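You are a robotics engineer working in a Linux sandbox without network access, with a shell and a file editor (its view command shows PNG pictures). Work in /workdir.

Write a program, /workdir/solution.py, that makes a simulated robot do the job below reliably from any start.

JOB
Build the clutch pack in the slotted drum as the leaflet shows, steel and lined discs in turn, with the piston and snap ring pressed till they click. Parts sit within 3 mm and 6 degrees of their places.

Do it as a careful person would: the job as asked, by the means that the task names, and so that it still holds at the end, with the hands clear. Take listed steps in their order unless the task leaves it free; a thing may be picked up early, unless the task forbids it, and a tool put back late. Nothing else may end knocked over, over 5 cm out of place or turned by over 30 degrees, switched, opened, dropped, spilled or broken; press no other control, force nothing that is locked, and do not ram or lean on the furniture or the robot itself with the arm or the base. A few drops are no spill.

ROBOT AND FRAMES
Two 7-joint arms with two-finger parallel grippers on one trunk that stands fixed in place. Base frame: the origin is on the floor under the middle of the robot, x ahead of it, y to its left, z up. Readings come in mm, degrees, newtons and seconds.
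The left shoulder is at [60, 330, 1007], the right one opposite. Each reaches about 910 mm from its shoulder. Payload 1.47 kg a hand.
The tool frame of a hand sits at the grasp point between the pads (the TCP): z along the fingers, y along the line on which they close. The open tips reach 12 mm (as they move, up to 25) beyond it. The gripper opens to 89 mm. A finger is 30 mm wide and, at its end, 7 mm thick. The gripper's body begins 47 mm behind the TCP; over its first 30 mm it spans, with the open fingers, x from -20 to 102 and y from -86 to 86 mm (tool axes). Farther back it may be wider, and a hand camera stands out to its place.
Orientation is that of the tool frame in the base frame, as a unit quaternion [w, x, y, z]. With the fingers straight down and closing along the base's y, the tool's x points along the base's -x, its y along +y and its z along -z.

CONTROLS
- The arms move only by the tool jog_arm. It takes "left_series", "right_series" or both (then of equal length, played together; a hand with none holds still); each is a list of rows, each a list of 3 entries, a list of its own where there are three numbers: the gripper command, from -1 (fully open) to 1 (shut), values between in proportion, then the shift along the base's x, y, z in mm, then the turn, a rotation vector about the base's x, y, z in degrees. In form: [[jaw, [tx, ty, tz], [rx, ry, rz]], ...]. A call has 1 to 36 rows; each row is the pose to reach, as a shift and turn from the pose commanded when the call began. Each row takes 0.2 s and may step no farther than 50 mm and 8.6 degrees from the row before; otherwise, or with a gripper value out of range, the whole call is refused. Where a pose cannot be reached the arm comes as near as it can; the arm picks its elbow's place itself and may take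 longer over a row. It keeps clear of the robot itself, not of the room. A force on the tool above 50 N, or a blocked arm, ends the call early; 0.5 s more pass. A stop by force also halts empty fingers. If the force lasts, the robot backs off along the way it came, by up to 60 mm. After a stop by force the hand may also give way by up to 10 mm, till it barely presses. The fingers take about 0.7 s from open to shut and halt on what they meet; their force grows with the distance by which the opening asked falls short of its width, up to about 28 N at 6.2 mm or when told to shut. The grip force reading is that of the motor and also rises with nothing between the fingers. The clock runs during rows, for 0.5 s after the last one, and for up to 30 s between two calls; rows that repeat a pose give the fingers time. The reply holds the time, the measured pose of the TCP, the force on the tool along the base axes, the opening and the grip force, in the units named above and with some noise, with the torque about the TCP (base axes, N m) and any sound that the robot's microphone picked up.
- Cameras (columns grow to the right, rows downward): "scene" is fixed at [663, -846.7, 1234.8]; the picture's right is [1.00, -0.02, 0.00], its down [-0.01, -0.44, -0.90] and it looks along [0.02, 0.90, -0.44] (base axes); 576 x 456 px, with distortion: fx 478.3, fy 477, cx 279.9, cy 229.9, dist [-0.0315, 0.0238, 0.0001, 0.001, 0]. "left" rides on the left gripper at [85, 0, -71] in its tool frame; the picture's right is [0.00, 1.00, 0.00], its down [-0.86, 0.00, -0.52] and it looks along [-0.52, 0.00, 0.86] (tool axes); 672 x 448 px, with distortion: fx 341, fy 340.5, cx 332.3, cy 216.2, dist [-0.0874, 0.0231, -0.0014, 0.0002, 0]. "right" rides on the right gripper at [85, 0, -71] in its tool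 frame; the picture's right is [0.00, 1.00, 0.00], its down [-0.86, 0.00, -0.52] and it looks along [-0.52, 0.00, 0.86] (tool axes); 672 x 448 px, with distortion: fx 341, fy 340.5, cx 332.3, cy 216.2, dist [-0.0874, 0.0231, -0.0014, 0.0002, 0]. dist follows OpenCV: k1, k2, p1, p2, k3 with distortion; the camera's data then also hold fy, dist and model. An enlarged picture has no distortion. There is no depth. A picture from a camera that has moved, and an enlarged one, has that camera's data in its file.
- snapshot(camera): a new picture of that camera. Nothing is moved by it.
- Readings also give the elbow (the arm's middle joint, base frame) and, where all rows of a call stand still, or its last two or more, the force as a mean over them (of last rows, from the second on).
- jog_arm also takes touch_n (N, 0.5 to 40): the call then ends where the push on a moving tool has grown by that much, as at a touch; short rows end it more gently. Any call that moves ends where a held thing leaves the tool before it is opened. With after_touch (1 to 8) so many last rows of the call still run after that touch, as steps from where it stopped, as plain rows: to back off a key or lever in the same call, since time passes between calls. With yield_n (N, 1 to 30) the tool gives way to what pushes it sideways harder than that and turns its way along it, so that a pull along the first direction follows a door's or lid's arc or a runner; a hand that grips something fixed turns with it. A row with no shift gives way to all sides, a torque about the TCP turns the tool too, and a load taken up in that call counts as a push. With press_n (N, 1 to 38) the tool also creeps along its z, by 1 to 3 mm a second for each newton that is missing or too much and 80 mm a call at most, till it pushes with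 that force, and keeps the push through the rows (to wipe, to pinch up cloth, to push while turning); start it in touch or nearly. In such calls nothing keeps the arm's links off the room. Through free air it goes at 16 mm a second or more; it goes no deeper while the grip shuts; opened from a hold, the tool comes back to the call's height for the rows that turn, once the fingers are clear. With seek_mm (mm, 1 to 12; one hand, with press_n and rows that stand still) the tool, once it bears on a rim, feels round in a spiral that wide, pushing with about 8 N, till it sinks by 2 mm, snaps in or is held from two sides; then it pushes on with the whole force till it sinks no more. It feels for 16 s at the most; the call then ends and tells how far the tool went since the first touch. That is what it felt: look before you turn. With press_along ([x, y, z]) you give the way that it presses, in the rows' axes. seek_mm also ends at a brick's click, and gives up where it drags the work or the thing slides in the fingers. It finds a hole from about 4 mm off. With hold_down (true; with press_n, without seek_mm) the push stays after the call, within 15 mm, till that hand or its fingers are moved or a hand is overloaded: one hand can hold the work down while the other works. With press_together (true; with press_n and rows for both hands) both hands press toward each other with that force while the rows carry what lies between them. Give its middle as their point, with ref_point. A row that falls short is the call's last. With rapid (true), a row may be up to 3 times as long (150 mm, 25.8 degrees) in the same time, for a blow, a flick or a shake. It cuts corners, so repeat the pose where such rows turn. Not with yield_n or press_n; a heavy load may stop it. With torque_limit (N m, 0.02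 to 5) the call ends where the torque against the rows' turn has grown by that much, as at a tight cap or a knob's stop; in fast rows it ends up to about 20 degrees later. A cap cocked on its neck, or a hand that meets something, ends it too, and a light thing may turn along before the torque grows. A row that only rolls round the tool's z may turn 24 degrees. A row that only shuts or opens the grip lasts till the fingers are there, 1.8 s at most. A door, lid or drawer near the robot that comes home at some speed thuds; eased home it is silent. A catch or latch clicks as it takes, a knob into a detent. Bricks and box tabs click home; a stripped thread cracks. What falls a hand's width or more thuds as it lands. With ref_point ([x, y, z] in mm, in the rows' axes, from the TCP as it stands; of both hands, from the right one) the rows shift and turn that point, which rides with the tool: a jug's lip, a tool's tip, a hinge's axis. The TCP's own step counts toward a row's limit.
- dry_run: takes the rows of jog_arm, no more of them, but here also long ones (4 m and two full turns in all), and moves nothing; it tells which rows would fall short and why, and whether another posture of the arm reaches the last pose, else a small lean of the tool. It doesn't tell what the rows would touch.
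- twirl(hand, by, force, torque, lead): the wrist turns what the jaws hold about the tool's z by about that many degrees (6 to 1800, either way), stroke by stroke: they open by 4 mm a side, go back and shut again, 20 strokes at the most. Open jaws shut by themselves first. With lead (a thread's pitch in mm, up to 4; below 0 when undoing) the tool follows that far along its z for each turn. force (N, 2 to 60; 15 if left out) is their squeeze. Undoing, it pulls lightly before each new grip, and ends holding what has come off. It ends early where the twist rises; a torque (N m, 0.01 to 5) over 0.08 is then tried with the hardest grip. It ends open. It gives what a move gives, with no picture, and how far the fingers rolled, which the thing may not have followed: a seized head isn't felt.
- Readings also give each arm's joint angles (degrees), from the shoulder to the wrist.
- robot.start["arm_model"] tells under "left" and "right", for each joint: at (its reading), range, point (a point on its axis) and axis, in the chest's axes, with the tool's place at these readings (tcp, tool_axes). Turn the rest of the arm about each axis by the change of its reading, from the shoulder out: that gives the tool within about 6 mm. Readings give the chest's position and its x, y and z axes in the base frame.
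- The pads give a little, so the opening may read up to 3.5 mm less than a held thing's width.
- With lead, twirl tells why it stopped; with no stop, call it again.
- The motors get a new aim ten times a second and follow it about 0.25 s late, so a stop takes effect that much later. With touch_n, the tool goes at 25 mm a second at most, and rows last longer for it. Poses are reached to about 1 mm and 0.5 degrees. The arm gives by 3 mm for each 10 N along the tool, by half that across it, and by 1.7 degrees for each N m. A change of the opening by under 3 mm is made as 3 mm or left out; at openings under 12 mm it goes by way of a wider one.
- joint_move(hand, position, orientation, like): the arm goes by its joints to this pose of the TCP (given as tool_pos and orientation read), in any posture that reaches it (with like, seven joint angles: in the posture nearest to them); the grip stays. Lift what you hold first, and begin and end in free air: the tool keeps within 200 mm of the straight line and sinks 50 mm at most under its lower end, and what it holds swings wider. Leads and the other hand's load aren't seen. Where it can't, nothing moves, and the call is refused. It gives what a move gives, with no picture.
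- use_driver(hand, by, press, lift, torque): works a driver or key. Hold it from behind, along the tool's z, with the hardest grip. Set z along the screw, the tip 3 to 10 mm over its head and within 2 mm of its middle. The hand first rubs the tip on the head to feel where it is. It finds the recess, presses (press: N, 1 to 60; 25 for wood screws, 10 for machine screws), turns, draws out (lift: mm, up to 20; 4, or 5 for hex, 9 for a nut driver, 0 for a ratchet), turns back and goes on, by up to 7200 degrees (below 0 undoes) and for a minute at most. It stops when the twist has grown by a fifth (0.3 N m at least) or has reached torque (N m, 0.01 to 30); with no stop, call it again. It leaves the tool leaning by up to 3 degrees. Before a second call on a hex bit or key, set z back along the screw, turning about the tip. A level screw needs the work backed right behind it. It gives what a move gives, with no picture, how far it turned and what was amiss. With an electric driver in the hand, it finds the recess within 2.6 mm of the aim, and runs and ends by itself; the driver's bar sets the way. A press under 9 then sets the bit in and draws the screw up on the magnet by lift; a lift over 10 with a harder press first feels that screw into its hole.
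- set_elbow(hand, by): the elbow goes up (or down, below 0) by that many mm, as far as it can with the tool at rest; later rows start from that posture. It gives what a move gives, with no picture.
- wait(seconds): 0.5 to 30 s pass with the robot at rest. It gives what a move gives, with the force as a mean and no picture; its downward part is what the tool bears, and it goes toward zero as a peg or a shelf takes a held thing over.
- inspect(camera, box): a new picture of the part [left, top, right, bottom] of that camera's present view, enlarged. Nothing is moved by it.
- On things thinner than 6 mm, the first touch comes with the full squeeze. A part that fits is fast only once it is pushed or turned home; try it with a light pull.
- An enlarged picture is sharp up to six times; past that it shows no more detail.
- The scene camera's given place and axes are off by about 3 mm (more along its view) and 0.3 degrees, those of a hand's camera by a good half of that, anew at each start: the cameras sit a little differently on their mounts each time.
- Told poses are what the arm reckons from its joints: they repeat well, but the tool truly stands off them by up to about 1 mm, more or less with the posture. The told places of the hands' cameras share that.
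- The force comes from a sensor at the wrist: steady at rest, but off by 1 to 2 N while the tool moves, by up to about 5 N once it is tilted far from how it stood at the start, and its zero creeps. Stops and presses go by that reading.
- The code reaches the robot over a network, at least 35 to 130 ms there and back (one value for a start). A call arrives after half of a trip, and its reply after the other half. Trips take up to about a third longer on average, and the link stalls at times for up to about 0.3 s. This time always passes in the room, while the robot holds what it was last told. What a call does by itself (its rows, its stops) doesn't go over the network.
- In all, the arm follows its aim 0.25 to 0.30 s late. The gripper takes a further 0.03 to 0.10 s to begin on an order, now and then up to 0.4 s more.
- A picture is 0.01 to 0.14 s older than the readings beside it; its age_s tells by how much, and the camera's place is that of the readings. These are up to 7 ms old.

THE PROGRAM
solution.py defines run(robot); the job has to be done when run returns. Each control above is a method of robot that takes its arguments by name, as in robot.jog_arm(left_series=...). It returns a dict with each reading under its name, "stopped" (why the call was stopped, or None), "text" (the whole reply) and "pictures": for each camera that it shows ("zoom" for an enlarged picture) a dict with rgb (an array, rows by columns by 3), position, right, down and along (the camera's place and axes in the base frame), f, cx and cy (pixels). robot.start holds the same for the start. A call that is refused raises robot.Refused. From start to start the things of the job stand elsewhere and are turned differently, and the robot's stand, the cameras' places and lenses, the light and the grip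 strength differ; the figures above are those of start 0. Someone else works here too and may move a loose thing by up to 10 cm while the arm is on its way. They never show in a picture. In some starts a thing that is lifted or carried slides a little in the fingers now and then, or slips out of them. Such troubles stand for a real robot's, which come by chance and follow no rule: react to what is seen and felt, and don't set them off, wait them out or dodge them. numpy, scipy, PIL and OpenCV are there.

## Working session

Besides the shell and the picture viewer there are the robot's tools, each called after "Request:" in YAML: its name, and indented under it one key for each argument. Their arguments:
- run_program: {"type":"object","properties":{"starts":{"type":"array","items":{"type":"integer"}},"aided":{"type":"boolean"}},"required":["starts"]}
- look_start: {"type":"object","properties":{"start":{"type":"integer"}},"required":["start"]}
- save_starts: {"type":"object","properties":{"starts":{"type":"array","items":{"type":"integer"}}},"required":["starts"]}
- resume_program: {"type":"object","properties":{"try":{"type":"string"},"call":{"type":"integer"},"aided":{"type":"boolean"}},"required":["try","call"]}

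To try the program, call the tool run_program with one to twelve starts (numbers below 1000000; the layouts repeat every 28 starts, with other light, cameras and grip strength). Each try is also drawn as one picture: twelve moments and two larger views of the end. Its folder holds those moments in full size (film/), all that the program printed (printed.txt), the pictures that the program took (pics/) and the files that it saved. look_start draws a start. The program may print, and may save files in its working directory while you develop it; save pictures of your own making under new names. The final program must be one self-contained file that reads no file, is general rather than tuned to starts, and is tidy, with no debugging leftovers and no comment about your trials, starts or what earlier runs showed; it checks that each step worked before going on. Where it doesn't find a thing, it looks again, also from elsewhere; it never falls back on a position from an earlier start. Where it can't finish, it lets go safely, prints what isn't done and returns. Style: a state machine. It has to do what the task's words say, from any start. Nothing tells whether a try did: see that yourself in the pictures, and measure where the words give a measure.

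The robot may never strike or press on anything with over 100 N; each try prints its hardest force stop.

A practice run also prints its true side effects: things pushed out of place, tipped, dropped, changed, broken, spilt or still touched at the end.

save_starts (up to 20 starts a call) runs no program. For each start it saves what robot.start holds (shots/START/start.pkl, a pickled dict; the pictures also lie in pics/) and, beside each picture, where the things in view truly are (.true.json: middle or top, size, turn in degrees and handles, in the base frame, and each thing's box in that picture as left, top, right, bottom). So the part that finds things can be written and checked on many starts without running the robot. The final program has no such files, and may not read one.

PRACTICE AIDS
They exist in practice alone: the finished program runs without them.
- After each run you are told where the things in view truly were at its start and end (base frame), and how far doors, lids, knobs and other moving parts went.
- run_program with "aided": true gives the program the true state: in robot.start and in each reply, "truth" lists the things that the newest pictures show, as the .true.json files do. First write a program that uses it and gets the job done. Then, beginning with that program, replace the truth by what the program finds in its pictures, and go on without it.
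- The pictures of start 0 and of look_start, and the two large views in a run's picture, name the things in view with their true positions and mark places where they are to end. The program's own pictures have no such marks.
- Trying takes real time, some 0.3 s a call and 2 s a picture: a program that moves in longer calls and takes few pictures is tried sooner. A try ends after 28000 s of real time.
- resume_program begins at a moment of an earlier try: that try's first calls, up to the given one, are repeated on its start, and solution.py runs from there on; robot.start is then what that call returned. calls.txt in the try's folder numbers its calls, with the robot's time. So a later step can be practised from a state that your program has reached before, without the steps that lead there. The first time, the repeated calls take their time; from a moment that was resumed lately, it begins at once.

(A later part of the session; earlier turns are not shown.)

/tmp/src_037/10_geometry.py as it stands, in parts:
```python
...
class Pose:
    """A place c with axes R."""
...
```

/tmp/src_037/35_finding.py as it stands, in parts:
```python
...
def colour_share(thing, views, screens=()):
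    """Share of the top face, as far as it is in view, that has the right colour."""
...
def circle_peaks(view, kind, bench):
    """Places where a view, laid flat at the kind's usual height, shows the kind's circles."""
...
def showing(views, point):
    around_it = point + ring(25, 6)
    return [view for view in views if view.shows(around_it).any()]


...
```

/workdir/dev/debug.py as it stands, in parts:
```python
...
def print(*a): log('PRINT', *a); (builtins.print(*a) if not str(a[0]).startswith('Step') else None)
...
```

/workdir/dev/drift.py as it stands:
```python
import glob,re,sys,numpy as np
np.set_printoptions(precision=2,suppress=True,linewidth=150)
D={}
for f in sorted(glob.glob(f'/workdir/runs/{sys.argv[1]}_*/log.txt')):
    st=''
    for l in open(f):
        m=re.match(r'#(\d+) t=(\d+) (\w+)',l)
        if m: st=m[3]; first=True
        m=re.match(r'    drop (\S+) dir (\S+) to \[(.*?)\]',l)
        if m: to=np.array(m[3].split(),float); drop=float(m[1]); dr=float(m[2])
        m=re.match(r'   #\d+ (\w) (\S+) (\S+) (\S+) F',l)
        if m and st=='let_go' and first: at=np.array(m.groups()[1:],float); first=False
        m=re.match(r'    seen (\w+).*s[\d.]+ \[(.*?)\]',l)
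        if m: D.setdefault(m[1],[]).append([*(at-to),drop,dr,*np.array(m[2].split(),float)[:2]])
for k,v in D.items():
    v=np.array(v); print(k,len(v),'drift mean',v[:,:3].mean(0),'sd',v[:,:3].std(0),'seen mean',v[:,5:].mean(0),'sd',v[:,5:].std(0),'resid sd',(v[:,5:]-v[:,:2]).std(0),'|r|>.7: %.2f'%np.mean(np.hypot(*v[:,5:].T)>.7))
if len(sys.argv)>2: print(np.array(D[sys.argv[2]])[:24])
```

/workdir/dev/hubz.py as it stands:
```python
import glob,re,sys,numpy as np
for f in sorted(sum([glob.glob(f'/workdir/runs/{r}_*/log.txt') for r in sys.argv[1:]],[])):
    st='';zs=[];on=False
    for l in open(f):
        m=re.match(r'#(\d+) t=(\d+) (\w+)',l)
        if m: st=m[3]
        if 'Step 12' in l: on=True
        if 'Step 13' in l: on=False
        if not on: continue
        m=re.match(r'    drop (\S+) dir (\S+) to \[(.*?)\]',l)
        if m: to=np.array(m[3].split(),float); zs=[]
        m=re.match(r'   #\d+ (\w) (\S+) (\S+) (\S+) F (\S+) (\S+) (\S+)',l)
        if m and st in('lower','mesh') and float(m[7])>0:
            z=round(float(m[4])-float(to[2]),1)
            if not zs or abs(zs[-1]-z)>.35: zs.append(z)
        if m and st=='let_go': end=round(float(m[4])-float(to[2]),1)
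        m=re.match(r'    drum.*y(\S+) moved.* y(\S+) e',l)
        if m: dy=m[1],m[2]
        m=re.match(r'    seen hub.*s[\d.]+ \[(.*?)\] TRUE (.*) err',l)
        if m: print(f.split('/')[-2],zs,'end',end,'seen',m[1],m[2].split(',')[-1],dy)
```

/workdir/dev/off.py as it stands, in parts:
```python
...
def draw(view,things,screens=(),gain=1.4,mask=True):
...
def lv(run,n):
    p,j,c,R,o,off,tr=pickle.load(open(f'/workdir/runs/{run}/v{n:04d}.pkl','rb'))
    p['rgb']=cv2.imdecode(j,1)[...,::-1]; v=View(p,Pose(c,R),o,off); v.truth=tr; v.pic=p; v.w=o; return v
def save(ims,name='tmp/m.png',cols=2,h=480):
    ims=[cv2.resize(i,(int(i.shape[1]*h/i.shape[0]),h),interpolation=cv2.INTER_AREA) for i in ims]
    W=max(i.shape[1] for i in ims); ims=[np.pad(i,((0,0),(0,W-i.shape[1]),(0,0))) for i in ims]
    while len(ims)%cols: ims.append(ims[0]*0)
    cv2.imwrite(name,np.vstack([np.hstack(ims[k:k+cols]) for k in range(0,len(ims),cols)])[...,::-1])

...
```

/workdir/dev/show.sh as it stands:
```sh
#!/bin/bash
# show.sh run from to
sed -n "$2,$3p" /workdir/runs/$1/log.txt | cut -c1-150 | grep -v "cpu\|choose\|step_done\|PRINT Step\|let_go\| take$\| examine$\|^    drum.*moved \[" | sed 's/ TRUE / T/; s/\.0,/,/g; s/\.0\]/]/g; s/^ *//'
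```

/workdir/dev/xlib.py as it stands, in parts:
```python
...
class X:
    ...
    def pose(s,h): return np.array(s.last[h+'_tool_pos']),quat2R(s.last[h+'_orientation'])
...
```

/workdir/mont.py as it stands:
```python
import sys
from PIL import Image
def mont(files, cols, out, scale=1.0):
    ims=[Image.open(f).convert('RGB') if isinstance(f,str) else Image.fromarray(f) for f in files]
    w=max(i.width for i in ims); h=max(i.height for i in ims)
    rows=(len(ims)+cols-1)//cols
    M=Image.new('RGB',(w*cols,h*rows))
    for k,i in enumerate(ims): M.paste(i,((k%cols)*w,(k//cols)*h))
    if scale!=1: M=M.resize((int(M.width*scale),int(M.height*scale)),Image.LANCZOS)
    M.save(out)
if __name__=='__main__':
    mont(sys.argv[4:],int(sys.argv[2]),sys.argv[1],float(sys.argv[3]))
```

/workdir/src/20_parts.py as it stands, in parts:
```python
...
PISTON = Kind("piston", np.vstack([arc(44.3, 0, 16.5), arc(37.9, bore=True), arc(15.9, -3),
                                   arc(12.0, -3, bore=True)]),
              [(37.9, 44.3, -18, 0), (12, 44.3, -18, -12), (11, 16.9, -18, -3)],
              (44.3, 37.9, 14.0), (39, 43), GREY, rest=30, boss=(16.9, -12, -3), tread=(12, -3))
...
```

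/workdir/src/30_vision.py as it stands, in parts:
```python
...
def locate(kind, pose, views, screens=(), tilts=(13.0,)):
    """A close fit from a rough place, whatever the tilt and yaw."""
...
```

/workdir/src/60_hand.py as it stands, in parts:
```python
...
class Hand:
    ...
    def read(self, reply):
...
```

Request:
run_program:
  starts: [56,57,58,59,60,61,62,63,64,65,66,67]
  aided: true

```text
start 56: the program ran to its end; ended at 934 s after 715 calls; force stops 0; side effects: none; picture: runs/041_start56/film.png
truly, at the start (base frame, mm): return spring pack middle [591.0, 77.0, 766.0], turned -91.0 degrees; needle thrust race middle [590.0, 8.0, 764.0], turned -90.0 degrees; lugged steel disc middle [606.0, 198.0, 763.0], turned -65.0 degrees; lined disc middle [643.0, -90.0, 763.0], turned -87.0 degrees; lugged steel disc middle [765.0, 189.0, 763.0], turned -65.0 degrees; lined disc middle [759.0, -98.0, 763.0], turned -100.0 degrees; lugged steel disc middle [620.0, 330.0, 763.0], turned -54.0 degrees; lined disc middle [644.0, -202.0, 760.0], turned -85.0 degrees; lugged steel disc middle [755.0, 330.0, 763.0], turned -62.0 degrees; lined disc middle [755.0, -230.0, 763.0], turned -92.0 degrees; thick backing disc middle [598.0, 470.0, 764.0], turned -57.0 degrees; splined hub middle [677.0, -329.0, 776.0], turned 40.0 degrees; apply piston middle [713.0, 430.0, 769.0], turned -125.0 degrees; snap ring middle [620.0, -360.0, 767.0], turned -89.0 degrees
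truly, at the end (base frame, mm): return spring pack middle [745.0, 50.0, 789.0], turned -92.0 degrees; needle thrust race middle [745.0, 50.0, 796.0], turned -33.0 degrees; lugged steel disc middle [744.0, 50.0, 803.0], turned -92.0 degrees; lined disc middle [745.0, 50.0, 805.0], turned -33.0 degrees; lugged steel disc middle [745.0, 50.0, 798.0], turned -91.0 degrees; lined disc middle [745.0, 50.0, 801.0], turned -92.0 degrees; lugged steel disc middle [745.0, 50.0, 813.0], turned -91.0 degrees; lined disc middle [745.0, 50.0, 810.0], turned -153.0 degrees; lugged steel disc middle [745.0, 50.0, 808.0], turned -91.0 degrees; lined disc middle [745.0, 50.0, 815.0], turned -93.0 degrees; thick backing disc middle [745.0, 50.0, 818.0], turned -91.0 degrees; splined hub middle [745.0, 50.0, 814.0], turned 59.0 degrees; apply piston middle [745.0, 50.0, 788.0], turned -158.0 degrees; snap ring middle [745.0, 50.0, 822.0], turned -92.0 degrees

start 57: the program ran to its end; ended at 922 s after 683 calls; force stops 0; side effects: none; picture: runs/041_start57/film.png
truly, at the start (base frame, mm): return spring pack middle [590.0, 88.0, 766.0], turned -90.0 degrees; needle thrust race middle [590.0, 8.0, 764.0], turned -90.0 degrees; lugged steel disc middle [620.0, 200.0, 763.0], turned -57.0 degrees; lined disc middle [627.0, -90.0, 763.0], turned -91.0 degrees; lugged steel disc middle [765.0, 185.0, 763.0], turned -62.0 degrees; lined disc middle [753.0, -120.0, 763.0], turned -93.0 degrees; lugged steel disc middle [619.0, 330.0, 770.0], turned -55.0 degrees; lined disc middle [619.0, -204.0, 763.0], turned -88.0 degrees; lugged steel disc middle [755.0, 330.0, 763.0], turned -62.0 degrees; lined disc middle [752.0, -241.0, 763.0], turned -96.0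 degrees; thick backing disc middle [602.0, 477.0, 762.0], turned -58.0 degrees; splined hub middle [750.0, -393.0, 778.0], turned 28.0 degrees; apply piston middle [576.0, 328.0, 770.0], turned 151.0 degrees; snap ring middle [617.0, -323.0, 760.0], turned -91.0 degrees; slotted drum middle [745.0, 50.0, 791.0], turned -90.0 degrees
truly, at the end (base frame, mm): return spring pack middle [745.0, 50.0, 789.0], turned -90.0 degrees; needle thrust race middle [746.0, 50.0, 796.0], turned -33.0 degrees; lugged steel disc middle [745.0, 50.0, 803.0], turned -91.0 degrees; lined disc middle [745.0, 50.0, 805.0], turned -93.0 degrees; lugged steel disc middle [745.0, 50.0, 798.0], turned -91.0 degrees; lined disc middle [745.0, 50.0, 801.0], turned -91.0 degrees; lugged steel disc middle [745.0, 50.0, 813.0], turned -90.0 degrees; lined disc middle [745.0, 50.0, 810.0], turned -93.0 degrees; lugged steel disc middle [745.0, 50.0, 808.0], turned -91.0 degrees; lined disc middle [745.0, 50.0, 815.0], turned -93.0 degrees; thick backing disc middle [745.0, 50.0, 818.0], turned -30.0 degrees; splined hub middle [745.0, 50.0, 814.0], turned 59.0 degrees; apply piston middle [745.0, 50.0, 788.0], turned 121.0 degrees; snap ring middle [745.0, 51.0, 822.0], turned -90.0 degrees

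start 58: the program ran to its end; ended at 910 s after 686 calls; force stops 0; side effects: none; picture: runs/041_start58/film.png
truly, at the start (base frame, mm): return spring pack middle [585.0, -20.0, 766.0], turned -93.0 degrees; needle thrust race middle [590.0, -92.0, 764.0], turned -90.0 degrees; lugged steel disc middle [620.0, 100.0, 763.0], turned -57.0 degrees; lined disc middle [617.0, -204.0, 763.0], turned -87.0 degrees; lugged steel disc middle [769.0, 87.0, 763.0], turned -64.0 degrees; lined disc middle [759.0, -211.0, 763.0], turned -96.0 degrees; lugged steel disc middle [620.0, 230.0, 763.0], turned -54.0 degrees; lined disc middle [619.0, -339.0, 763.0], turned -87.0 degrees; lugged steel disc middle [755.0, 230.0, 763.0], turned -62.0 degrees; lined disc middle [756.0, -329.0, 763.0], turned -92.0 degrees; thick backing disc middle [619.0, 374.0, 764.0], turned -73.0 degrees; splined hub middle [646.0, -438.0, 781.0], turned 179.0 degrees; apply piston middle [733.0, 304.0, 772.0], turned -41.0 degrees; snap ring middle [620.0, -460.0, 763.0], turned -90.0 degrees; slotted drum middle [745.0, -50.0, 791.0], turned -90.0 degrees
truly, at the end (base frame, mm): return spring pack middle [745.0, -50.0, 789.0], turned -91.0 degrees; needle thrust race middle [745.0, -50.0, 796.0], turned -145.0 degrees; lugged steel disc middle [745.0, -50.0, 803.0], turned -86.0 degrees; lined disc middle [745.0, -50.0, 805.0], turned -87.0 degrees; lugged steel disc middle [745.0, -51.0, 798.0], turned -86.0 degrees; lined disc middle [745.0, -50.0, 801.0], turned -86.0 degrees; lugged steel disc middle [745.0, -50.0, 813.0], turned -87.0 degrees; lined disc middle [745.0, -50.0, 815.0], turned -57.0 degrees; lugged steel disc middle [745.0, -50.0,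 808.0], turned -87.0 degrees; lined disc middle [745.0, -50.0, 810.0], turned -87.0 degrees; thick backing disc middle [745.0, -50.0, 818.0], turned -87.0 degrees; splined hub middle [745.0, -50.0, 814.0], turned -145.0 degrees; apply piston middle [745.0, -50.0, 788.0], turned -66.0 degrees; snap ring middle [745.0, -50.0, 822.0], turned -87.0 degrees

start 59: the program ran to its end; ended at 865 s after 652 calls; force stops 0; side effects: none; picture: runs/041_start59/film.png
truly, at the start (base frame, mm): return spring pack middle [583.0, -12.0, 766.0], turned -91.0 degrees; needle thrust race middle [590.0, -92.0, 764.0], turned -90.0 degrees; lugged steel disc middle [620.0, 100.0, 763.0], turned -57.0 degrees; lined disc middle [620.0, -192.0, 763.0], turned -89.0 degrees; lugged steel disc middle [756.0, 86.0, 763.0], turned -64.0 degrees; lined disc middle [751.0, -218.0, 763.0], turned -95.0 degrees; lugged steel disc middle [620.0, 230.0, 763.0], turned -54.0 degrees; lined disc middle [620.0, -330.0, 763.0], turned -84.0 degrees; lugged steel disc middle [755.0, 230.0, 763.0], turned -62.0 degrees; lined disc middle [755.0, -330.0, 763.0], turned -92.0 degrees; thick backing disc middle [619.0, 359.0, 764.0], turned -60.0 degrees; splined hub middle [691.0, -425.0, 770.0], turned -113.0 degrees; apply piston middle [708.0, 385.0, 769.0], turned 135.0 degrees; snap ring middle [617.0, -444.0, 763.0], turned -89.0 degrees
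truly, at the end (base frame, mm): return spring pack middle [745.0, -49.0, 789.0], turned -89.0 degrees; needle thrust race middle [745.0, -50.0, 796.0], turned -148.0 degrees; lugged steel disc middle [745.0, -50.0, 803.0], turned -90.0 degrees; lined disc middle [745.0, -50.0, 805.0], turned -90.0 degrees; lugged steel disc middle [745.0, -50.0, 798.0], turned -90.0 degrees; lined disc middle [745.0, -50.0, 801.0], turned -90.0 degrees; lugged steel disc middle [745.0, -50.0, 813.0], turned -91.0 degrees; lined disc middle [745.0, -50.0, 815.0], turned -60.0 degrees; lugged steel disc middle [745.0, -50.0, 808.0], turned -90.0 degrees; lined disc middle [745.0, -50.0, 810.0], turned -90.0 degrees; thick backing disc middle [745.0, -50.0, 818.0], turned -91.0 degrees; splined hub middle [745.0, -50.0, 814.0], turned -89.0 degrees; apply piston middle [745.0, -50.0, 788.0], turned 106.0 degrees; snap ring middle [745.0, -50.0, 822.0], turned -90.0 degrees

start 60: the program ran to its end; ended at 1039 s after 718 calls; force stops 0; side effects: none; picture: runs/041_start60/film.png
truly, at the start (base frame, mm): return spring pack middle [590.0, -12.0, 766.0], turned -90.0 degrees; needle thrust race middle [590.0, -92.0, 764.0], turned -90.0 degrees; lugged steel disc middle [620.0, 100.0, 763.0], turned -57.0 degrees; lined disc middle [620.0, -200.0, 763.0], turned -87.0 degrees; lugged steel disc middle [777.0, 81.0, 761.0], turned -62.0 degrees; lined disc middle [753.0, -212.0, 763.0], turned -90.0 degrees; lugged steel disc middle [620.0, 228.0, 763.0], turned -52.0 degrees; lined disc middle [624.0, -346.0, 763.0], turned -83.0 degrees; lugged steel disc middle [772.0, 239.0, 763.0], turned -62.0 degrees; lined disc middle [757.0, -354.0, 763.0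], turned -94.0 degrees; thick backing disc middle [633.0, 370.0, 764.0], turned -65.0 degrees; splined hub middle [628.0, -192.0, 781.0], turned -172.0 degrees; apply piston middle [651.0, 255.0, 773.0], turned 13.0 degrees; snap ring middle [612.0, -459.0, 763.0], turned -89.0 degrees; slotted drum middle [745.0, -50.0, 791.0], turned -90.0 degrees
truly, at the end (base frame, mm): return spring pack middle [745.0, -51.0, 789.0], turned -90.0 degrees; needle thrust race middle [745.0, -50.0, 796.0], turned -148.0 degrees; lugged steel disc middle [744.0, -50.0, 803.0], turned -90.0 degrees; lined disc middle [745.0, -50.0, 815.0], turned -88.0 degrees; lugged steel disc middle [745.0, -51.0, 798.0], turned -30.0 degrees; lined disc middle [745.0, -51.0, 801.0], turned -89.0 degrees; lugged steel disc middle [745.0, -51.0, 813.0], turned -90.0 degrees; lined disc middle [745.0, -51.0, 810.0], turned -58.0 degrees; lugged steel disc middle [745.0, -51.0, 808.0], turned -90.0 degrees; lined disc middle [745.0, -51.0, 805.0], turned -88.0 degrees; thick backing disc middle [744.0, -51.0, 818.0], turned -90.0 degrees; splined hub middle [745.0, -51.0, 814.0], turned -149.0 degrees; apply piston middle [745.0, -51.0, 788.0], turned -22.0 degrees; snap ring middle [745.0, -50.0, 822.0], turned -91.0 degrees

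start 61: the program ran to its end; ended at 884 s after 660 calls; force stops 0; side effects: none; picture: runs/041_start61/film.png
truly, at the start (base frame, mm): return spring pack middle [590.0, 36.0, 766.0], turned -94.0 degrees; needle thrust race middle [590.0, -42.0, 764.0], turned -90.0 degrees; lugged steel disc middle [620.0, 150.0, 763.0], turned -57.0 degrees; lined disc middle [624.0, -159.0, 763.0], turned -92.0 degrees; lugged steel disc middle [773.0, 131.0, 761.0], turned -61.0 degrees; lined disc middle [755.0, -150.0, 763.0], turned -95.0 degrees; lugged steel disc middle [618.0, 280.0, 763.0], turned -53.0 degrees; lined disc middle [619.0, -272.0, 763.0], turned -90.0 degrees; lugged steel disc middle [755.0, 280.0, 763.0], turned -62.0 degrees; lined disc middle [750.0, -313.0, 762.0], turned -98.0 degrees; thick backing disc middle [621.0, 426.0, 764.0], turned -60.0 degrees; splined hub middle [625.0, -471.0, 775.0], turned -111.0 degrees; apply piston middle [630.0, 272.0, 773.0], turned -159.0 degrees; snap ring middle [623.0, -422.0, 773.0], turned -90.0 degrees
truly, at the end (base frame, mm): return spring pack middle [745.0, 0.0, 789.0], turned -94.0 degrees; lugged steel disc middle [745.0, 1.0, 803.0], turned -89.0 degrees; lined disc middle [745.0, 0.0, 805.0], turned -89.0 degrees; lugged steel disc middle [745.0, 0.0, 798.0], turned -29.0 degrees; lined disc middle [745.0, 0.0, 801.0], turned -89.0 degrees; lugged steel disc middle [745.0, 0.0, 813.0], turned -89.0 degrees; lined disc middle [745.0, 0.0, 810.0], turned -89.0 degrees; lugged steel disc middle [745.0, 0.0, 808.0], turned -89.0 degrees; lined disc middle [745.0, 0.0, 815.0], turned -89.0 degrees; thick backing disc middle [745.0, 0.0, 818.0], turned -89.0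 degrees; splined hub middle [745.0, 0.0, 814.0], turned -58.0 degrees; apply piston middle [745.0, 0.0, 788.0], turned -178.0 degrees; snap ring middle [745.0, 1.0, 822.0], turned -90.0 degrees

start 62: the program ran to its end; ended at 884 s after 647 calls; force stops 0; side effects: none; picture: runs/041_start62/film.png
truly, at the start (base frame, mm): return spring pack middle [590.0, -12.0, 766.0], turned -90.0 degrees; needle thrust race middle [590.0, -92.0, 764.0], turned -90.0 degrees; lugged steel disc middle [619.0, 101.0, 763.0], turned -58.0 degrees; lined disc middle [620.0, -200.0, 763.0], turned -87.0 degrees; lugged steel disc middle [774.0, 86.0, 761.0], turned -68.0 degrees; lined disc middle [755.0, -200.0, 763.0], turned -95.0 degrees; lugged steel disc middle [622.0, 226.0, 763.0], turned -51.0 degrees; lined disc middle [613.0, -338.0, 763.0], turned -86.0 degrees; lugged steel disc middle [755.0, 230.0, 763.0], turned -62.0 degrees; lined disc middle [754.0, -339.0, 763.0], turned -87.0 degrees; thick backing disc middle [628.0, 372.0, 764.0], turned -58.0 degrees; splined hub middle [746.0, -447.0, 778.0], turned -140.0 degrees; apply piston middle [627.0, 277.0, 772.0], turned 148.0 degrees; snap ring middle [619.0, -468.0, 763.0], turned -84.0 degrees; slotted drum middle [745.0, -50.0, 791.0], turned -90.0 degrees
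truly, at the end (base frame, mm): return spring pack middle [745.0, -51.0, 789.0], turned -91.0 degrees; needle thrust race middle [745.0, -50.0, 796.0], turned -149.0 degrees; lugged steel disc middle [745.0, -50.0, 803.0], turned -90.0 degrees; lined disc middle [745.0, -50.0, 805.0], turned -90.0 degrees; lugged steel disc middle [745.0, -50.0, 798.0], turned -30.0 degrees; lined disc middle [745.0, -51.0, 801.0], turned -90.0 degrees; lugged steel disc middle [745.0, -50.0, 813.0], turned -90.0 degrees; lined disc middle [745.0, -50.0, 815.0], turned -61.0 degrees; lugged steel disc middle [745.0, -50.0, 808.0], turned -90.0 degrees; lined disc middle [745.0, -50.0, 810.0], turned -60.0 degrees; thick backing disc middle [745.0, -50.0, 818.0], turned -91.0 degrees; splined hub middle [745.0, -50.0, 814.0], turned -120.0 degrees; apply piston middle [745.0, -50.0, 788.0], turned 137.0 degrees; snap ring middle [745.0, -50.0, 822.0], turned -92.0 degrees

start 63: the program ran to its end; ended at 873 s after 648 calls; force stops 0; side effects: none; picture: runs/041_start63/film.png
truly, at the start (base frame, mm): return spring pack middle [595.0, -14.0, 766.0], turned -87.0 degrees; needle thrust race middle [590.0, -92.0, 764.0], turned -90.0 degrees; lugged steel disc middle [620.0, 100.0, 763.0], turned -58.0 degrees; lined disc middle [620.0, -200.0, 763.0], turned -87.0 degrees; lugged steel disc middle [755.0, 100.0, 763.0], turned -65.0 degrees; lined disc middle [758.0, -203.0, 763.0], turned -98.0 degrees; lugged steel disc middle [620.0, 230.0, 763.0], turned -54.0 degrees; lined disc middle [625.0, -339.0, 763.0], turned -84.0 degrees; lugged steel disc middle [755.0, 230.0, 763.0], turned -62.0 degrees; lined disc middle [755.0, -330.0, 763.0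], turned -87.0 degrees; thick backing disc middle [636.0, 380.0, 763.0], turned -63.0 degrees; splined hub middle [691.0, -267.0, 770.0], turned 134.0 degrees; apply piston middle [588.0, 112.0, 773.0], turned 26.0 degrees; snap ring middle [620.0, -454.0, 763.0], turned -97.0 degrees
truly, at the end (base frame, mm): return spring pack middle [745.0, -50.0, 789.0], turned -89.0 degrees; needle thrust race middle [745.0, -51.0, 796.0], turned -148.0 degrees; lugged steel disc middle [745.0, -50.0, 813.0], turned -90.0 degrees; lined disc middle [745.0, -51.0, 805.0], turned -90.0 degrees; lugged steel disc middle [746.0, -51.0, 798.0], turned -90.0 degrees; lined disc middle [746.0, -51.0, 801.0], turned -90.0 degrees; lugged steel disc middle [745.0, -50.0, 808.0], turned -90.0 degrees; lined disc middle [745.0, -50.0, 815.0], turned -60.0 degrees; lugged steel disc middle [745.0, -51.0, 803.0], turned -90.0 degrees; lined disc middle [745.0, -50.0, 810.0], turned -60.0 degrees; thick backing disc middle [745.0, -50.0, 818.0], turned -90.0 degrees; splined hub middle [745.0, -50.0, 814.0], turned 150.0 degrees; apply piston middle [745.0, -50.0, 788.0], turned 16.0 degrees; snap ring middle [745.0, -50.0, 822.0], turned -92.0 degrees

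start 64: the program ran to its end; ended at 967 s after 687 calls; force stops 0; side effects: none; picture: runs/041_start64/film.png
truly, at the start (base frame, mm): return spring pack middle [598.0, -129.0, 765.0], turned -91.0 degrees; needle thrust race middle [590.0, -192.0, 764.0], turned -90.0 degrees; lugged steel disc middle [607.0, 3.0, 763.0], turned -52.0 degrees; lined disc middle [620.0, -300.0, 763.0], turned -87.0 degrees; lugged steel disc middle [773.0, -19.0, 761.0], turned -68.0 degrees; lined disc middle [729.0, -319.0, 762.0], turned -95.0 degrees; lugged steel disc middle [620.0, 130.0, 763.0], turned -54.0 degrees; lined disc middle [620.0, -430.0, 763.0], turned -84.0 degrees; lugged steel disc middle [754.0, 130.0, 763.0], turned -62.0 degrees; lined disc middle [757.0, -437.0, 763.0], turned -92.0 degrees; thick backing disc middle [636.0, 274.0, 762.0], turned -65.0 degrees; splined hub middle [710.0, -323.0, 777.0], turned 9.0 degrees; apply piston middle [766.0, 153.0, 773.0], turned 91.0 degrees; snap ring middle [620.0, -557.0, 763.0], turned -92.0 degrees
truly, at the end (base frame, mm): return spring pack middle [745.0, -150.0, 789.0], turned -92.0 degrees; needle thrust race middle [745.0, -150.0, 796.0], turned -149.0 degrees; lugged steel disc middle [745.0, -151.0, 803.0], turned -152.0 degrees; lined disc middle [744.0, -151.0, 801.0], turned -93.0 degrees; lugged steel disc middle [744.0, -151.0, 798.0], turned -32.0 degrees; lined disc middle [744.0, -151.0, 815.0], turned -6.0 degrees; lugged steel disc middle [745.0, -151.0, 808.0], turned -92.0 degrees; lined disc middle [744.0, -151.0, 810.0], turned -66.0 degrees; lugged steel disc middle [745.0, -151.0, 813.0], turned -92.0 degrees; lined disc middle [744.0, -151.0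, 805.0], turned -66.0 degrees; thick backing disc middle [745.0, -151.0, 818.0], turned -92.0 degrees; splined hub middle [744.0, -151.0, 814.0], turned 25.0 degrees; apply piston middle [745.0, -151.0, 788.0], turned 48.0 degrees; snap ring middle [745.0, -150.0, 822.0], turned -92.0 degrees; slotted drum middle [745.0, -151.0, 791.0], turned -92.0 degrees

start 65: the program ran to its end; ended at 924 s after 653 calls; force stops 0; side effects: none; picture: runs/041_start65/film.png
truly, at the start (base frame, mm): return spring pack middle [590.0, -21.0, 766.0], turned -90.0 degrees; needle thrust race middle [590.0, -92.0, 764.0], turned -90.0 degrees; lugged steel disc middle [603.0, 101.0, 763.0], turned -57.0 degrees; lined disc middle [620.0, -200.0, 763.0], turned -87.0 degrees; lugged steel disc middle [745.0, 124.0, 762.0], turned -82.0 degrees; lined disc middle [757.0, -210.0, 763.0], turned -101.0 degrees; lugged steel disc middle [620.0, 230.0, 763.0], turned -54.0 degrees; lined disc middle [628.0, -336.0, 763.0], turned -83.0 degrees; lugged steel disc middle [767.0, 273.0, 764.0], turned -61.0 degrees; lined disc middle [747.0, -327.0, 763.0], turned -89.0 degrees; thick backing disc middle [620.0, 360.0, 764.0], turned -60.0 degrees; splined hub middle [760.0, -459.0, 778.0], turned 18.0 degrees; apply piston middle [857.0, 282.0, 762.0], turned -160.0 degrees; snap ring middle [622.0, -458.0, 763.0], turned -93.0 degrees
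truly, at the end (base frame, mm): return spring pack middle [745.0, -51.0, 789.0], turned -84.0 degrees; needle thrust race middle [745.0, -51.0, 796.0], turned -147.0 degrees; lugged steel disc middle [745.0, -50.0, 803.0], turned -90.0 degrees; lined disc middle [745.0, -51.0, 805.0], turned -90.0 degrees; lugged steel disc middle [745.0, -51.0, 798.0], turned -90.0 degrees; lined disc middle [745.0, -50.0, 801.0], turned -90.0 degrees; lugged steel disc middle [746.0, -50.0, 808.0], turned -90.0 degrees; lined disc middle [745.0, -50.0, 815.0], turned -60.0 degrees; lugged steel disc middle [745.0, -51.0, 813.0], turned -150.0 degrees; lined disc middle [745.0, -51.0, 810.0], turned -60.0 degrees; thick backing disc middle [746.0, -51.0, 818.0], turned -90.0 degrees; splined hub middle [745.0, -51.0, 814.0], turned 60.0 degrees; apply piston middle [745.0, -50.0, 788.0], turned 170.0 degrees; snap ring middle [745.0, -50.0, 822.0], turned -91.0 degrees

start 66: the program ran to its end; ended at 322 s after 124 calls; force stops 0; side effects: none; picture: runs/041_start66/film.png
truly, at the start (base frame, mm): return spring pack middle [597.0, -16.0, 766.0], turned -93.0 degrees; needle thrust race middle [588.0, -88.0, 764.0], turned -89.0 degrees; lugged steel disc middle [620.0, 100.0, 763.0], turned -57.0 degrees; lined disc middle [616.0, -214.0, 763.0], turned -91.0 degrees; lugged steel disc middle [768.0, 85.0, 762.0], turned -67.0 degrees; lined disc middle [751.0, -196.0, 763.0], turned -92.0 degrees; lugged steel disc middle [620.0, 230.0, 763.0], turned -54.0 degrees; lined disc middle [617.0, -325.0, 763.0], turned -85.0 degrees; lugged steel disc middle [755.0, 230.0, 763.0], turned -62.0 degrees; lined disc middle [761.0, -332.0, 763.0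], turned -101.0 degrees; thick backing disc middle [599.0, 362.0, 764.0], turned -60.0 degrees; splined hub middle [688.0, -343.0, 770.0], turned -36.0 degrees; apply piston middle [786.0, 315.0, 772.0], turned 91.0 degrees; snap ring middle [629.0, -475.0, 762.0], turned -90.0 degrees
truly, at the end (base frame, mm): return spring pack middle [597.0, -16.0, 766.0], turned -93.0 degrees; needle thrust race middle [588.0, -88.0, 764.0], turned -89.0 degrees; lugged steel disc middle [620.0, 100.0, 763.0], turned -57.0 degrees; lined disc middle [616.0, -214.0, 763.0], turned -91.0 degrees; lugged steel disc middle [768.0, 85.0, 762.0], turned -67.0 degrees; lined disc middle [751.0, -196.0, 763.0], turned -92.0 degrees; lugged steel disc middle [620.0, 230.0, 763.0], turned -54.0 degrees; lined disc middle [616.0, -324.0, 763.0], turned -85.0 degrees; lugged steel disc middle [755.0, 230.0, 763.0], turned -62.0 degrees; lined disc middle [761.0, -332.0, 763.0], turned -101.0 degrees; thick backing disc middle [599.0, 362.0, 764.0], turned -60.0 degrees; splined hub middle [755.0, -460.0, 778.0], turned -60.0 degrees; apply piston middle [786.0, 315.0, 772.0], turned 91.0 degrees; snap ring middle [629.0, -475.0, 762.0], turned -90.0 degrees
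Not done: piston, spring pack, thrust race, steel disc, lined disc, steel disc, lined disc, steel disc, lined disc, steel disc, lined disc, backing disc, hub, snap ring.

start 67: the program ran to its end; ended at 890 s after 658 calls; force stops 0; side effects: none; picture: runs/041_start67/film.png
truly, at the start (base frame, mm): return spring pack middle [593.0, -19.0, 766.0], turned -88.0 degrees; needle thrust race middle [588.0, -87.0, 764.0], turned -88.0 degrees; lugged steel disc middle [620.0, 100.0, 763.0], turned -57.0 degrees; lined disc middle [627.0, -215.0, 763.0], turned -84.0 degrees; lugged steel disc middle [755.0, 97.0, 763.0], turned -67.0 degrees; lined disc middle [752.0, -199.0, 763.0], turned -88.0 degrees; lugged steel disc middle [620.0, 230.0, 763.0], turned -54.0 degrees; lined disc middle [619.0, -329.0, 763.0], turned -86.0 degrees; lugged steel disc middle [755.0, 230.0, 763.0], turned -62.0 degrees; lined disc middle [752.0, -326.0, 763.0], turned -94.0 degrees; thick backing disc middle [707.0, 368.0, 762.0], turned -54.0 degrees; splined hub middle [808.0, -395.0, 770.0], turned 118.0 degrees; apply piston middle [720.0, 171.0, 773.0], turned 169.0 degrees; snap ring middle [612.0, -437.0, 762.0], turned -92.0 degrees
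truly, at the end (base frame, mm): lugged steel disc middle [744.0, -50.0, 803.0], turned -90.0 degrees; lined disc middle [745.0, -50.0, 805.0], turned -91.0 degrees; lugged steel disc middle [745.0, -50.0, 798.0], turned -90.0 degrees; lined disc middle [745.0, -50.0, 801.0], turned -90.0 degrees; lugged steel disc middle [745.0, -50.0, 813.0], turned -91.0 degrees; lined disc middle [745.0, -50.0, 815.0], turned -61.0 degrees; lugged steel disc middle [745.0, -50.0, 808.0], turned -91.0 degrees; lined disc middle [745.0, -50.0, 810.0], turned -91.0 degrees; thick backing disc middle [745.0, -50.0, 818.0], turned -91.0 degrees; splined hub middle [745.0, -50.0, 814.0], turned 150.0 degrees; apply piston middle [745.0, -50.0, 788.0], turned 150.0 degrees; snap ring middle [745.0, -50.0, 822.0], turned -90.0 degrees
```

```bash
cd /workdir && python3 dev/sum.py 041; python3 dev/hubz.py 041 | cut -c1-170; python3 dev/drift.py 041; grep -v "^   #" runs/041_start66/log.txt | cut -c1-260 | head -20
```

```text
041_start56 steps 14 check>choose#77 NOTHELD:lined24/5#442 take>choose#450 mesh19s aside:snap
041_start57 steps 14 off:spring12/10#122[0,0,-3,0,2,0] off:thrust9/7#166[-2,1,-2,2,-1,0] survey#427 mesh27s off:snap39/4#615[-3,-2,3,2,0,-5] aside:snap
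041_start58 steps 14 SLID:spring9/10#130[0,0,-3,1,0,0] mesh58s
041_start59 steps 14 SLID:spring9/8#129[0,0,-4,0,0,0] mesh12s
041_start60 steps 14 take>choose#47 survey#51 survey#456 aside:hub mesh39s
041_start61 steps 14 survey#430 mesh22s
041_start62 steps 14 off:thrust9/7#160[1,-1,-2,-5,1,0] SLID:thrust9/7#165[-1,2,3,4,1,1] survey#425 mesh20s off:snap24/5#597[0,-2,0,-1,2,-4]
041_start63 steps 14 survey#426 mesh0s
041_start64 steps 14 aside:piston check>choose#168 nudge#168 recover#172 survey#445 aside:hub mesh24s
041_start65 steps 14 put_back#130 aside:spring mesh0s
041_start66 steps 0 aside:hub survey#51 survey#70 survey#88 survey#106 give_up#124
041_start67 steps 14 off:thrust9/7#156[-1,-2,-2,-2,-1,0] approach>choose#494 survey#498 mesh10s
041_start56 [8.8, 0.9] end 1.0 seen -0.1 -0.2  0.   814.0] t0 y59 ('-91.1', '-91')
041_start57 [9.5, 9.0, 8.5, 1.0] end 1.0 seen -0.2  0.1  0.   814.0] t0 y59 ('-90.4', '-90')
041_start58 [17.8, 17.1, 14.2, 11.1, 8.9, 8.4, 5.0, 4.6, 0.6] end 0.6 seen  0.1  0.2 -0.4  814.0] t0 y-145 ('-86.2', '-86')
041_start59 [9.7, 9.1, 1.0] end 1.0 seen -0.  -0.   0.3  814.0] t0 y-89 ('-90.1', '-90')
041_start60 [18.8, 14.3, 9.3, 2.7, 2.3] end 2.1 seen -0.2  0.2 -0.4  814.0] t0 y-149 ('-90.2', '-90')
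041_start61 [14.6, 14.2, 1.5] end 1.6 seen  0.2 -0.  -0.2  814.0] t0 y-58 ('-89.3', '-89')
041_start62 [19.1, 18.2, 17.5, 15.4, 14.4, 1.1] end 1.3 seen -0.2 -0.2 -0.1  814.0] t0 y-120 ('-90.1', '-90')
041_start63 [1.4] end 1.6 seen  0.1 -0.1 -0.5  814.0] t0 y150 ('-90.1', '-90')
041_start64 [16.6, 7.2, 0.5] end 0.6 seen -0.1 -0.2 -0.3  814.0] t0 y25 ('-90.1', '-90')
041_start65 [1.1] end 1.2 seen  0.2 -0.2  0.5  814.0] t0 y60 ('-89.9', '-90')
041_start67 [8.4, 1.2] end 1.3 seen -0.1 -0.1  0.2  814.0] t0 y150 ('-90.4', '-90')
piston 12 drift mean [-0.1  -0.02  3.52] sd [ 0.27  0.28 10.06] seen mean [-0.08 -0.03] sd [0.46 0.31] resid sd [0.37 0.39] |r|>.7: 0.08
spring 12 drift mean [-0.03  0.28  0.17] sd [0.37 0.45 0.54] seen mean [-0.53 -0.41] sd [1.21 1.39] resid sd [1.26 1.53] |r|>.7: 0.25
thrust 11 drift mean [-0.08  0.24  0.04] sd [0.34 0.36 0.65] seen mean [0.15 0.07] sd [0.24 0.33] resid sd [0.46 0.51] |r|>.7: 0.00
steel 44 drift mean [ 0.32 -0.05  0.23] sd [0.38 0.51 0.46] seen mean [ 0.04 -0.02] sd [0.36 0.41] resid sd [0.4  0.51] |r|>.7: 0.20
lined 44 drift mean [0.14 0.02 0.11] sd [0.5  0.52 0.51] seen mean [0.31 0.01] sd [0.54 0.5 ] resid sd [0.4  0.41] |r|>.7: 0.39
backin 11 drift mean [ 0.33 -0.    0.29] sd [0.39 0.49 0.67] seen mean [ 0.22 -0.17] sd [0.43 0.39] resid sd [0.47 0.63] |r|>.7: 0.45
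hub 11 drift mean [0.56 0.25 1.21] sd [0.37 0.45 0.43] seen mean [-0.03 -0.05] sd [0.15 0.15] resid sd [0.41 0.39] |r|>.7: 0.00
snap 11 drift mean [ 0.27  0.11 -0.02] sd [0.32 0.65 0.51] seen mean [-0.06  0.19] sd [0.29 0.2 ] resid sd [0.37 0.54] |r|>.7: 0.09
#0 t=0 prepare
    [array([1. , 0.9, 0.5]), array([ 1. ,  1.1, -1. ])]
#6 t=8 survey
    drum True [(array([744.7, -50.7, 826.4]), -90.4), (array([745.3, -49.9, 826.7]), -90.0)] 0.02
    line[-128,-273,-62]t0s0.84 line[16,-280,-62]t0s0.80 snap[-117,-424,-64]t8s0.80 line[-130,-163,-62]t0s0.77 line[6,-145,-62]t1s0.74 spri[-149,36,-55]t1s0.73 hub[-57,-292,-39]t0s0.62 stee[23,136,-64]t8s0.65 stee[-125,152,-62]t1s0.65 stee[-125,282,-63]t1s0.64 
    cpu 37
#34 t=61 choose
#34 t=61 examine
    hub [ 688.2 -342.7  787.4] t0.9 y9.1 s0.62 TRUE [688.0, -343.0, 770.0] t0 y-36 err [0.1 0.5 0.9] r lean 3 depth 12 w38 cost 1.0 dir 9
#38 t=95 approach
    close hub [ 0.4 -0.2 -0.2] -0.3  [0.5 0.4 0.7]
#40 t=99 take
    held [ 0.9 -0.   1.1] [-0.6 -0.5  0.8] s0.76 tilt 0.4 yaw 9.8 TRUE [688.0, -343.0, 798.0] t0 y-36 err [1.2 0.7 0.9]
#45 t=105 carry
    held [-0.   0.4  0.8] [-0.7 -0.6  0.6] s0.77 tilt 0.2 yaw -14.8 TRUE [754.0, -460.0, 855.0] t0 y-60 err [0.1 0.6 0.6]
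    drop 0.0 dir -16 to [ 754.  -460.6  806.6]
#47 t=109 lower
#49 t=115 let_go
#51 t=119 choose
#51 t=119 survey
```

```bash
cd /workdir && ls runs/041_start66/*.pkl | head -14 | tr '\n' ' '; cat > /tmp/t.py <<'E'
exec(open('/workdir/dev/off.py').read())
run='041_start66'
ns=sorted(int(f[-8:-4]) for f in glob.glob(f'runs/{run}/v*.pkl'))
views=[lv(run,n) for n in ns if 6<n<24]
P=np.array([786,315,781.])
near=showing(views,P); print(len(views),len(near))
for v in near: print([(round(float(s),2),p) for s,p in sorted(circle_peaks(v,PISTON,750),key=lambda p:-p[0])[:5]])
t=locate(PISTON,Pose(P),near); print(t.pose.c,t.pose.tilt,t.score,colour_share(t,near))
save([draw(v,[t]) for v in near[:4]],h=400)
E
python3 /tmp/t.py
```

```text
runs/041_start66/states.pkl runs/041_start66/v0003.pkl runs/041_start66/v0006.pkl runs/041_start66/v0008.pkl runs/041_start66/v0010.pkl runs/041_start66/v0012.pkl runs/041_start66/v0014.pkl runs/041_start66/v0017.pkl runs/041_start66/v0019.pkl runs/041_start66/v0021.pkl runs/041_start66/v0023.pkl runs/041_start66/v0026.pkl runs/041_start66/v0028.pkl runs/041_start66/v0031.pkl 8 4
[(0.48, array([785.98, 312.32, 780.  ])), (0.31, array([754.98, 212.32, 780.  ])), (0.3, array([633.98, 216.32, 780.  ])), (0.3, array([634.98, 103.32, 780.  ])), (0.29, array([625.98,  87.32, 780.  ]))]
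[(0.52, array([785.65, 315.61, 780.  ])), (0.31, array([633.65, 236.61, 780.  ])), (0.31, array([633.65, 112.61, 780.  ])), (0.29, array([754.65, 219.61, 780.  ])), (0.28, array([754.65, 240.61, 780.  ]))]
[(0.55, array([782.35, 315.91, 780.  ])), (0.33, array([629.35, 248.91, 780.  ])), (0.27, array([745.35, 246.91, 780.  ])), (0.27, array([616.35, 374.91, 780.  ])), (0.27, array([752.35, 228.91, 780.  ]))]
[(0.51, array([780.34, 319.34, 780.  ])), (0.25, array([613.34, 383.34, 780.  ])), (0.24, array([616.34, 366.34, 780.  ])), (0.19, array([686.34, 390.34, 780.  ])), (0.18, array([758.34, 388.34, 780.  ]))]
[788.26 315.82 780.29] 13.712922560775548 0.4789242695662915 0.9275229357798165
```

View /workdir/tmp/m.png

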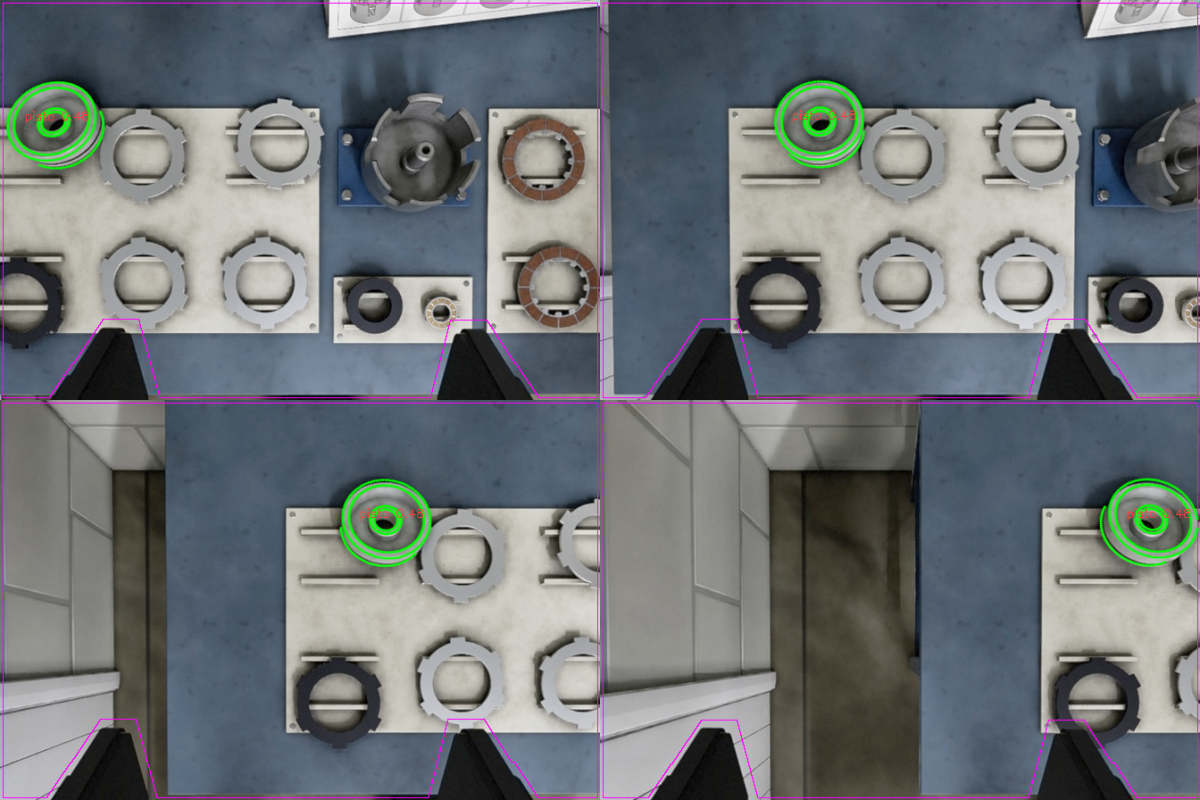

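```bash
cd /workdir && grep -A1 " survey" runs/041_start66/log.txt | grep -o "pist[^ ]*" ; grep -h -A3 "^#6 .* survey" runs/04[1]_*/log.txt runs/03[67]_*/log.txt | grep -o "pist[^ ]*" | tr '\n' ' '; echo; grep -v "^   #" runs/041_start66/log.txt | cut -c1-460 | sed -n '5p;21,26p'; echo; bash dev/show.sh 041_start60 6 22; echo;  bash dev/show.sh 041_start56 6 50 | grep -v "^#.* F "
```

```text
pist[-33,381,-49]t8s0.80 pist[-170,277,-49]t9s0.46 pist[-12,355,-46]t1s0.54 pist[-37,436,-49]t8s0.70 pist[-95,305,-45]t1s0.70 pist[-116,273,-44]t0s0.71 pist[-117,330,-46]t12s0.67 pist[-158,163,-45]t3s0.63 pist[20,303,-43]t2s0.55 pist[114,333,-57]t2s0.60 pist[-26,220,-43]t0s0.62 pist[-171,280,-48]t14s0.71 pist[41,364,-48]t10s0.46 pist[-25,221,-46]t0s0.52 pist[-155,297,-45]t1s0.71 pist[9,297,-45]t0s0.63 pist[-11,354,-46]t2s0.71 pist[-38,435,-50]t7s0.76 pist[-115,274,-45]t1s0.65 pist[-156,162,-45]t1s0.65 pist[21,304,-44]t0s0.59 pist[113,332,-55]t4s0.68 pist[-170,279,-49]t15s0.76 pist[-12,356,-45]t1s0.66 pist[21,303,-44]t0s0.57 pist[-154,297,-44]t0s0.76 pist[-33,381,-50]t8s0.77 pist[-38,437,-49]t8s0.73 pist[-94,305,-44]t2s0.66 pist[-115,273,-45]t1s0.67 pist[-118,330,-47]t11s0.65 pist[112,333,-56]t4s0.64 pist[41,367,-47]t9s0.44 pist[-24,224,-47]t1s0.49 
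    line[-128,-273,-62]t0s0.84 line[16,-280,-62]t0s0.80 snap[-117,-424,-64]t8s0.80 line[-130,-163,-62]t0s0.77 line[6,-145,-62]t1s0.74 spri[-149,36,-55]t1s0.73 hub[-57,-292,-39]t0s0.62 stee[23,136,-64]t8s0.65 stee[-125,152,-62]t1s0.65 stee[-125,282,-63]t1s0.64 back[-146,414,-60]t0s0.61 stee[10,281,-63]t1s0.56 thru[-157,-36,-60]t5s0.57
    line[-130,-273,-62]t0s0.83 line[16,-280,-62]t0s0.79 snap[-117,-425,-64]t8s0.79 line[-130,-163,-62]t0s0.76 hub[10,-409,-32]t0s0.64 line[6,-145,-62]t0s0.75 spri[-149,36,-55]t1s0.74 stee[23,135,-63]t8s0.65 stee[-125,152,-62]t1s0.62 stee[-125,282,-63]t2s0.58 back[-146,414,-61]t3s0.56 thru[-157,-37,-60]t5s0.57 stee[11,281,-62]t0s0.53
    cpu 29
#70 t=149 choose
#70 t=149 survey
    line[-130,-273,-62]t1s0.83 line[-129,-163,-62]t1s0.80 line[16,-280,-62]t0s0.78 hub[10,-409,-32]t1s0.65 snap[-117,-425,-64]t8s0.76 spri[-149,36,-55]t1s0.74 line[6,-145,-62]t0s0.73 stee[-125,152,-62]t1s0.71 stee[23,136,-64]t8s0.69 stee[-125,282,-62]t1s0.68 back[-145,414,-60]t0s0.60 stee[10,281,-62]t2s0.56 thru[-158,-37,-62]t5s0.56
    cpu 29

pist[-95,305,-45]t1s0.70 spri[-155,38,-56]t1s0.75 stee[-125,150,-62]t1s0.73 snap[-133,-410,-62]t1s0.73 stee[27,290,-63]t1s0.71 stee[32,131,-66]t5s
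piston [651.3 255.1 782.5] t0.5 y-0.1 s0.70 T[651, 255, 773] t0 y13 err [0.2 0.1 0.5] l lean 21 depth 12 w34 cost 3.9 dir -10
#38 t=96 approach
close pist [ 0.1 -0.3 -0.1] 0.0  [ 0.3 -0.3  0.4]
#42 l touch_n 649.5 254.7 798.7 F 0.2 0.1 -0.3 w 42.2 g 0.1 
#43 l 650.0 255.0 799.1 F 0.8 0.6 -0.1 w 33.8 g 28.2 
#44 l 649.6 254.8 827.0 F 0.1 0.1 -0.4 w 0.0 g 22.1 {'stopped': 'in row 6 (left hand): the held thing left the tool; the commanded pose is now the 
#46 l 650.7 255.0 800.3 F -2.2 1.4 5.4 w 38.8 g 0.1 
piston [651.4 254.7 782.4] t0.5 y-0.1 s0.70 T[643, 253, 773] t0 y17 err [8.3 1.7 0.4] l lean 21 depth 12 w34 cost 4.0 dir 10
#51 t=116 survey
pist[-103,304,-45]t1s0.73 back[-112,421,-61]t0s0.75 stee[-125,150,-62]t1s0.73 stee[27,290,-62]t0s0.73 spri[-155,37,-56]t1s0.72 snap[-133,-410,-62]

drum True [(array([746.1,  49.9, 827.4]), -89.9), (array([745.7,  50.5, 827. ]), -90.1)] 0.04
pist[-33,381,-49]t8s0.80 back[-146,421,-61]t0s0.78 spri[-153,27,-56]t1s0.77 line[-101,-252,-65]t7s0.77 line[11,-281,-62]t0s0.75 stee[-125,281,-62]
piston [712.7 430.  778.2] t7.9 y-0.2 s0.80 T[713, 430, 769] t8 y-125 err [ 0.9 -0.   0.3] l lean 9 depth 12 w34 cost 2.7 dir 10
#38 t=94 approach
close pist [-0.1 -0.1  0. ] -0.0  [ 0.8 -0.1  0.4]
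held [-1.  -0.2 -0.5] [ 0.1  0.1 -0.1] s0.76 tilt 7.8 yaw -0.2 T[713, 429, 796] t8 y-125 err [0.4 0.3 0.6]
#45 t=104 carry
held [-0.3 -0.2 -0.5] [ 0.  -0.  -0.1] s0.78 tilt 0.5 yaw -29.9 T[746, 49, 850] t1 y-156 err [ 1.3  0.4 -0.1]
drop 0.0 dir -20 to [742.7  51.3 812.3]
#47 t=110 lower
#71 t=132 check
seen piston [744.5  50.6 834.7] t8.4 y-89.4 s0.79 [-1.4  0.7 37.4] T[745, 50, 825] t9 y-156 err [0.7 0.1 0.8]
piston [744.5  50.6 834.6] t7.8 y-89.2 s0.79 T[745, 50, 825] t9 y-156 err [0.7 0.2 0.7] l lean 9 depth 12 w34 cost 2.7 dir -19
#81 t=141 approach
close pist [ 0.1 -0.2 -0.1] -0.0  [ 0.7 -0.1  0.6]
held [-0.3 -1.3  0.3] [ 0.9 -0.7  0.2] s0.77 tilt 8.9 yaw -89.3 T[744, 50, 853] t9 y-156 err [ 1.1 -0.7  0.8]
```

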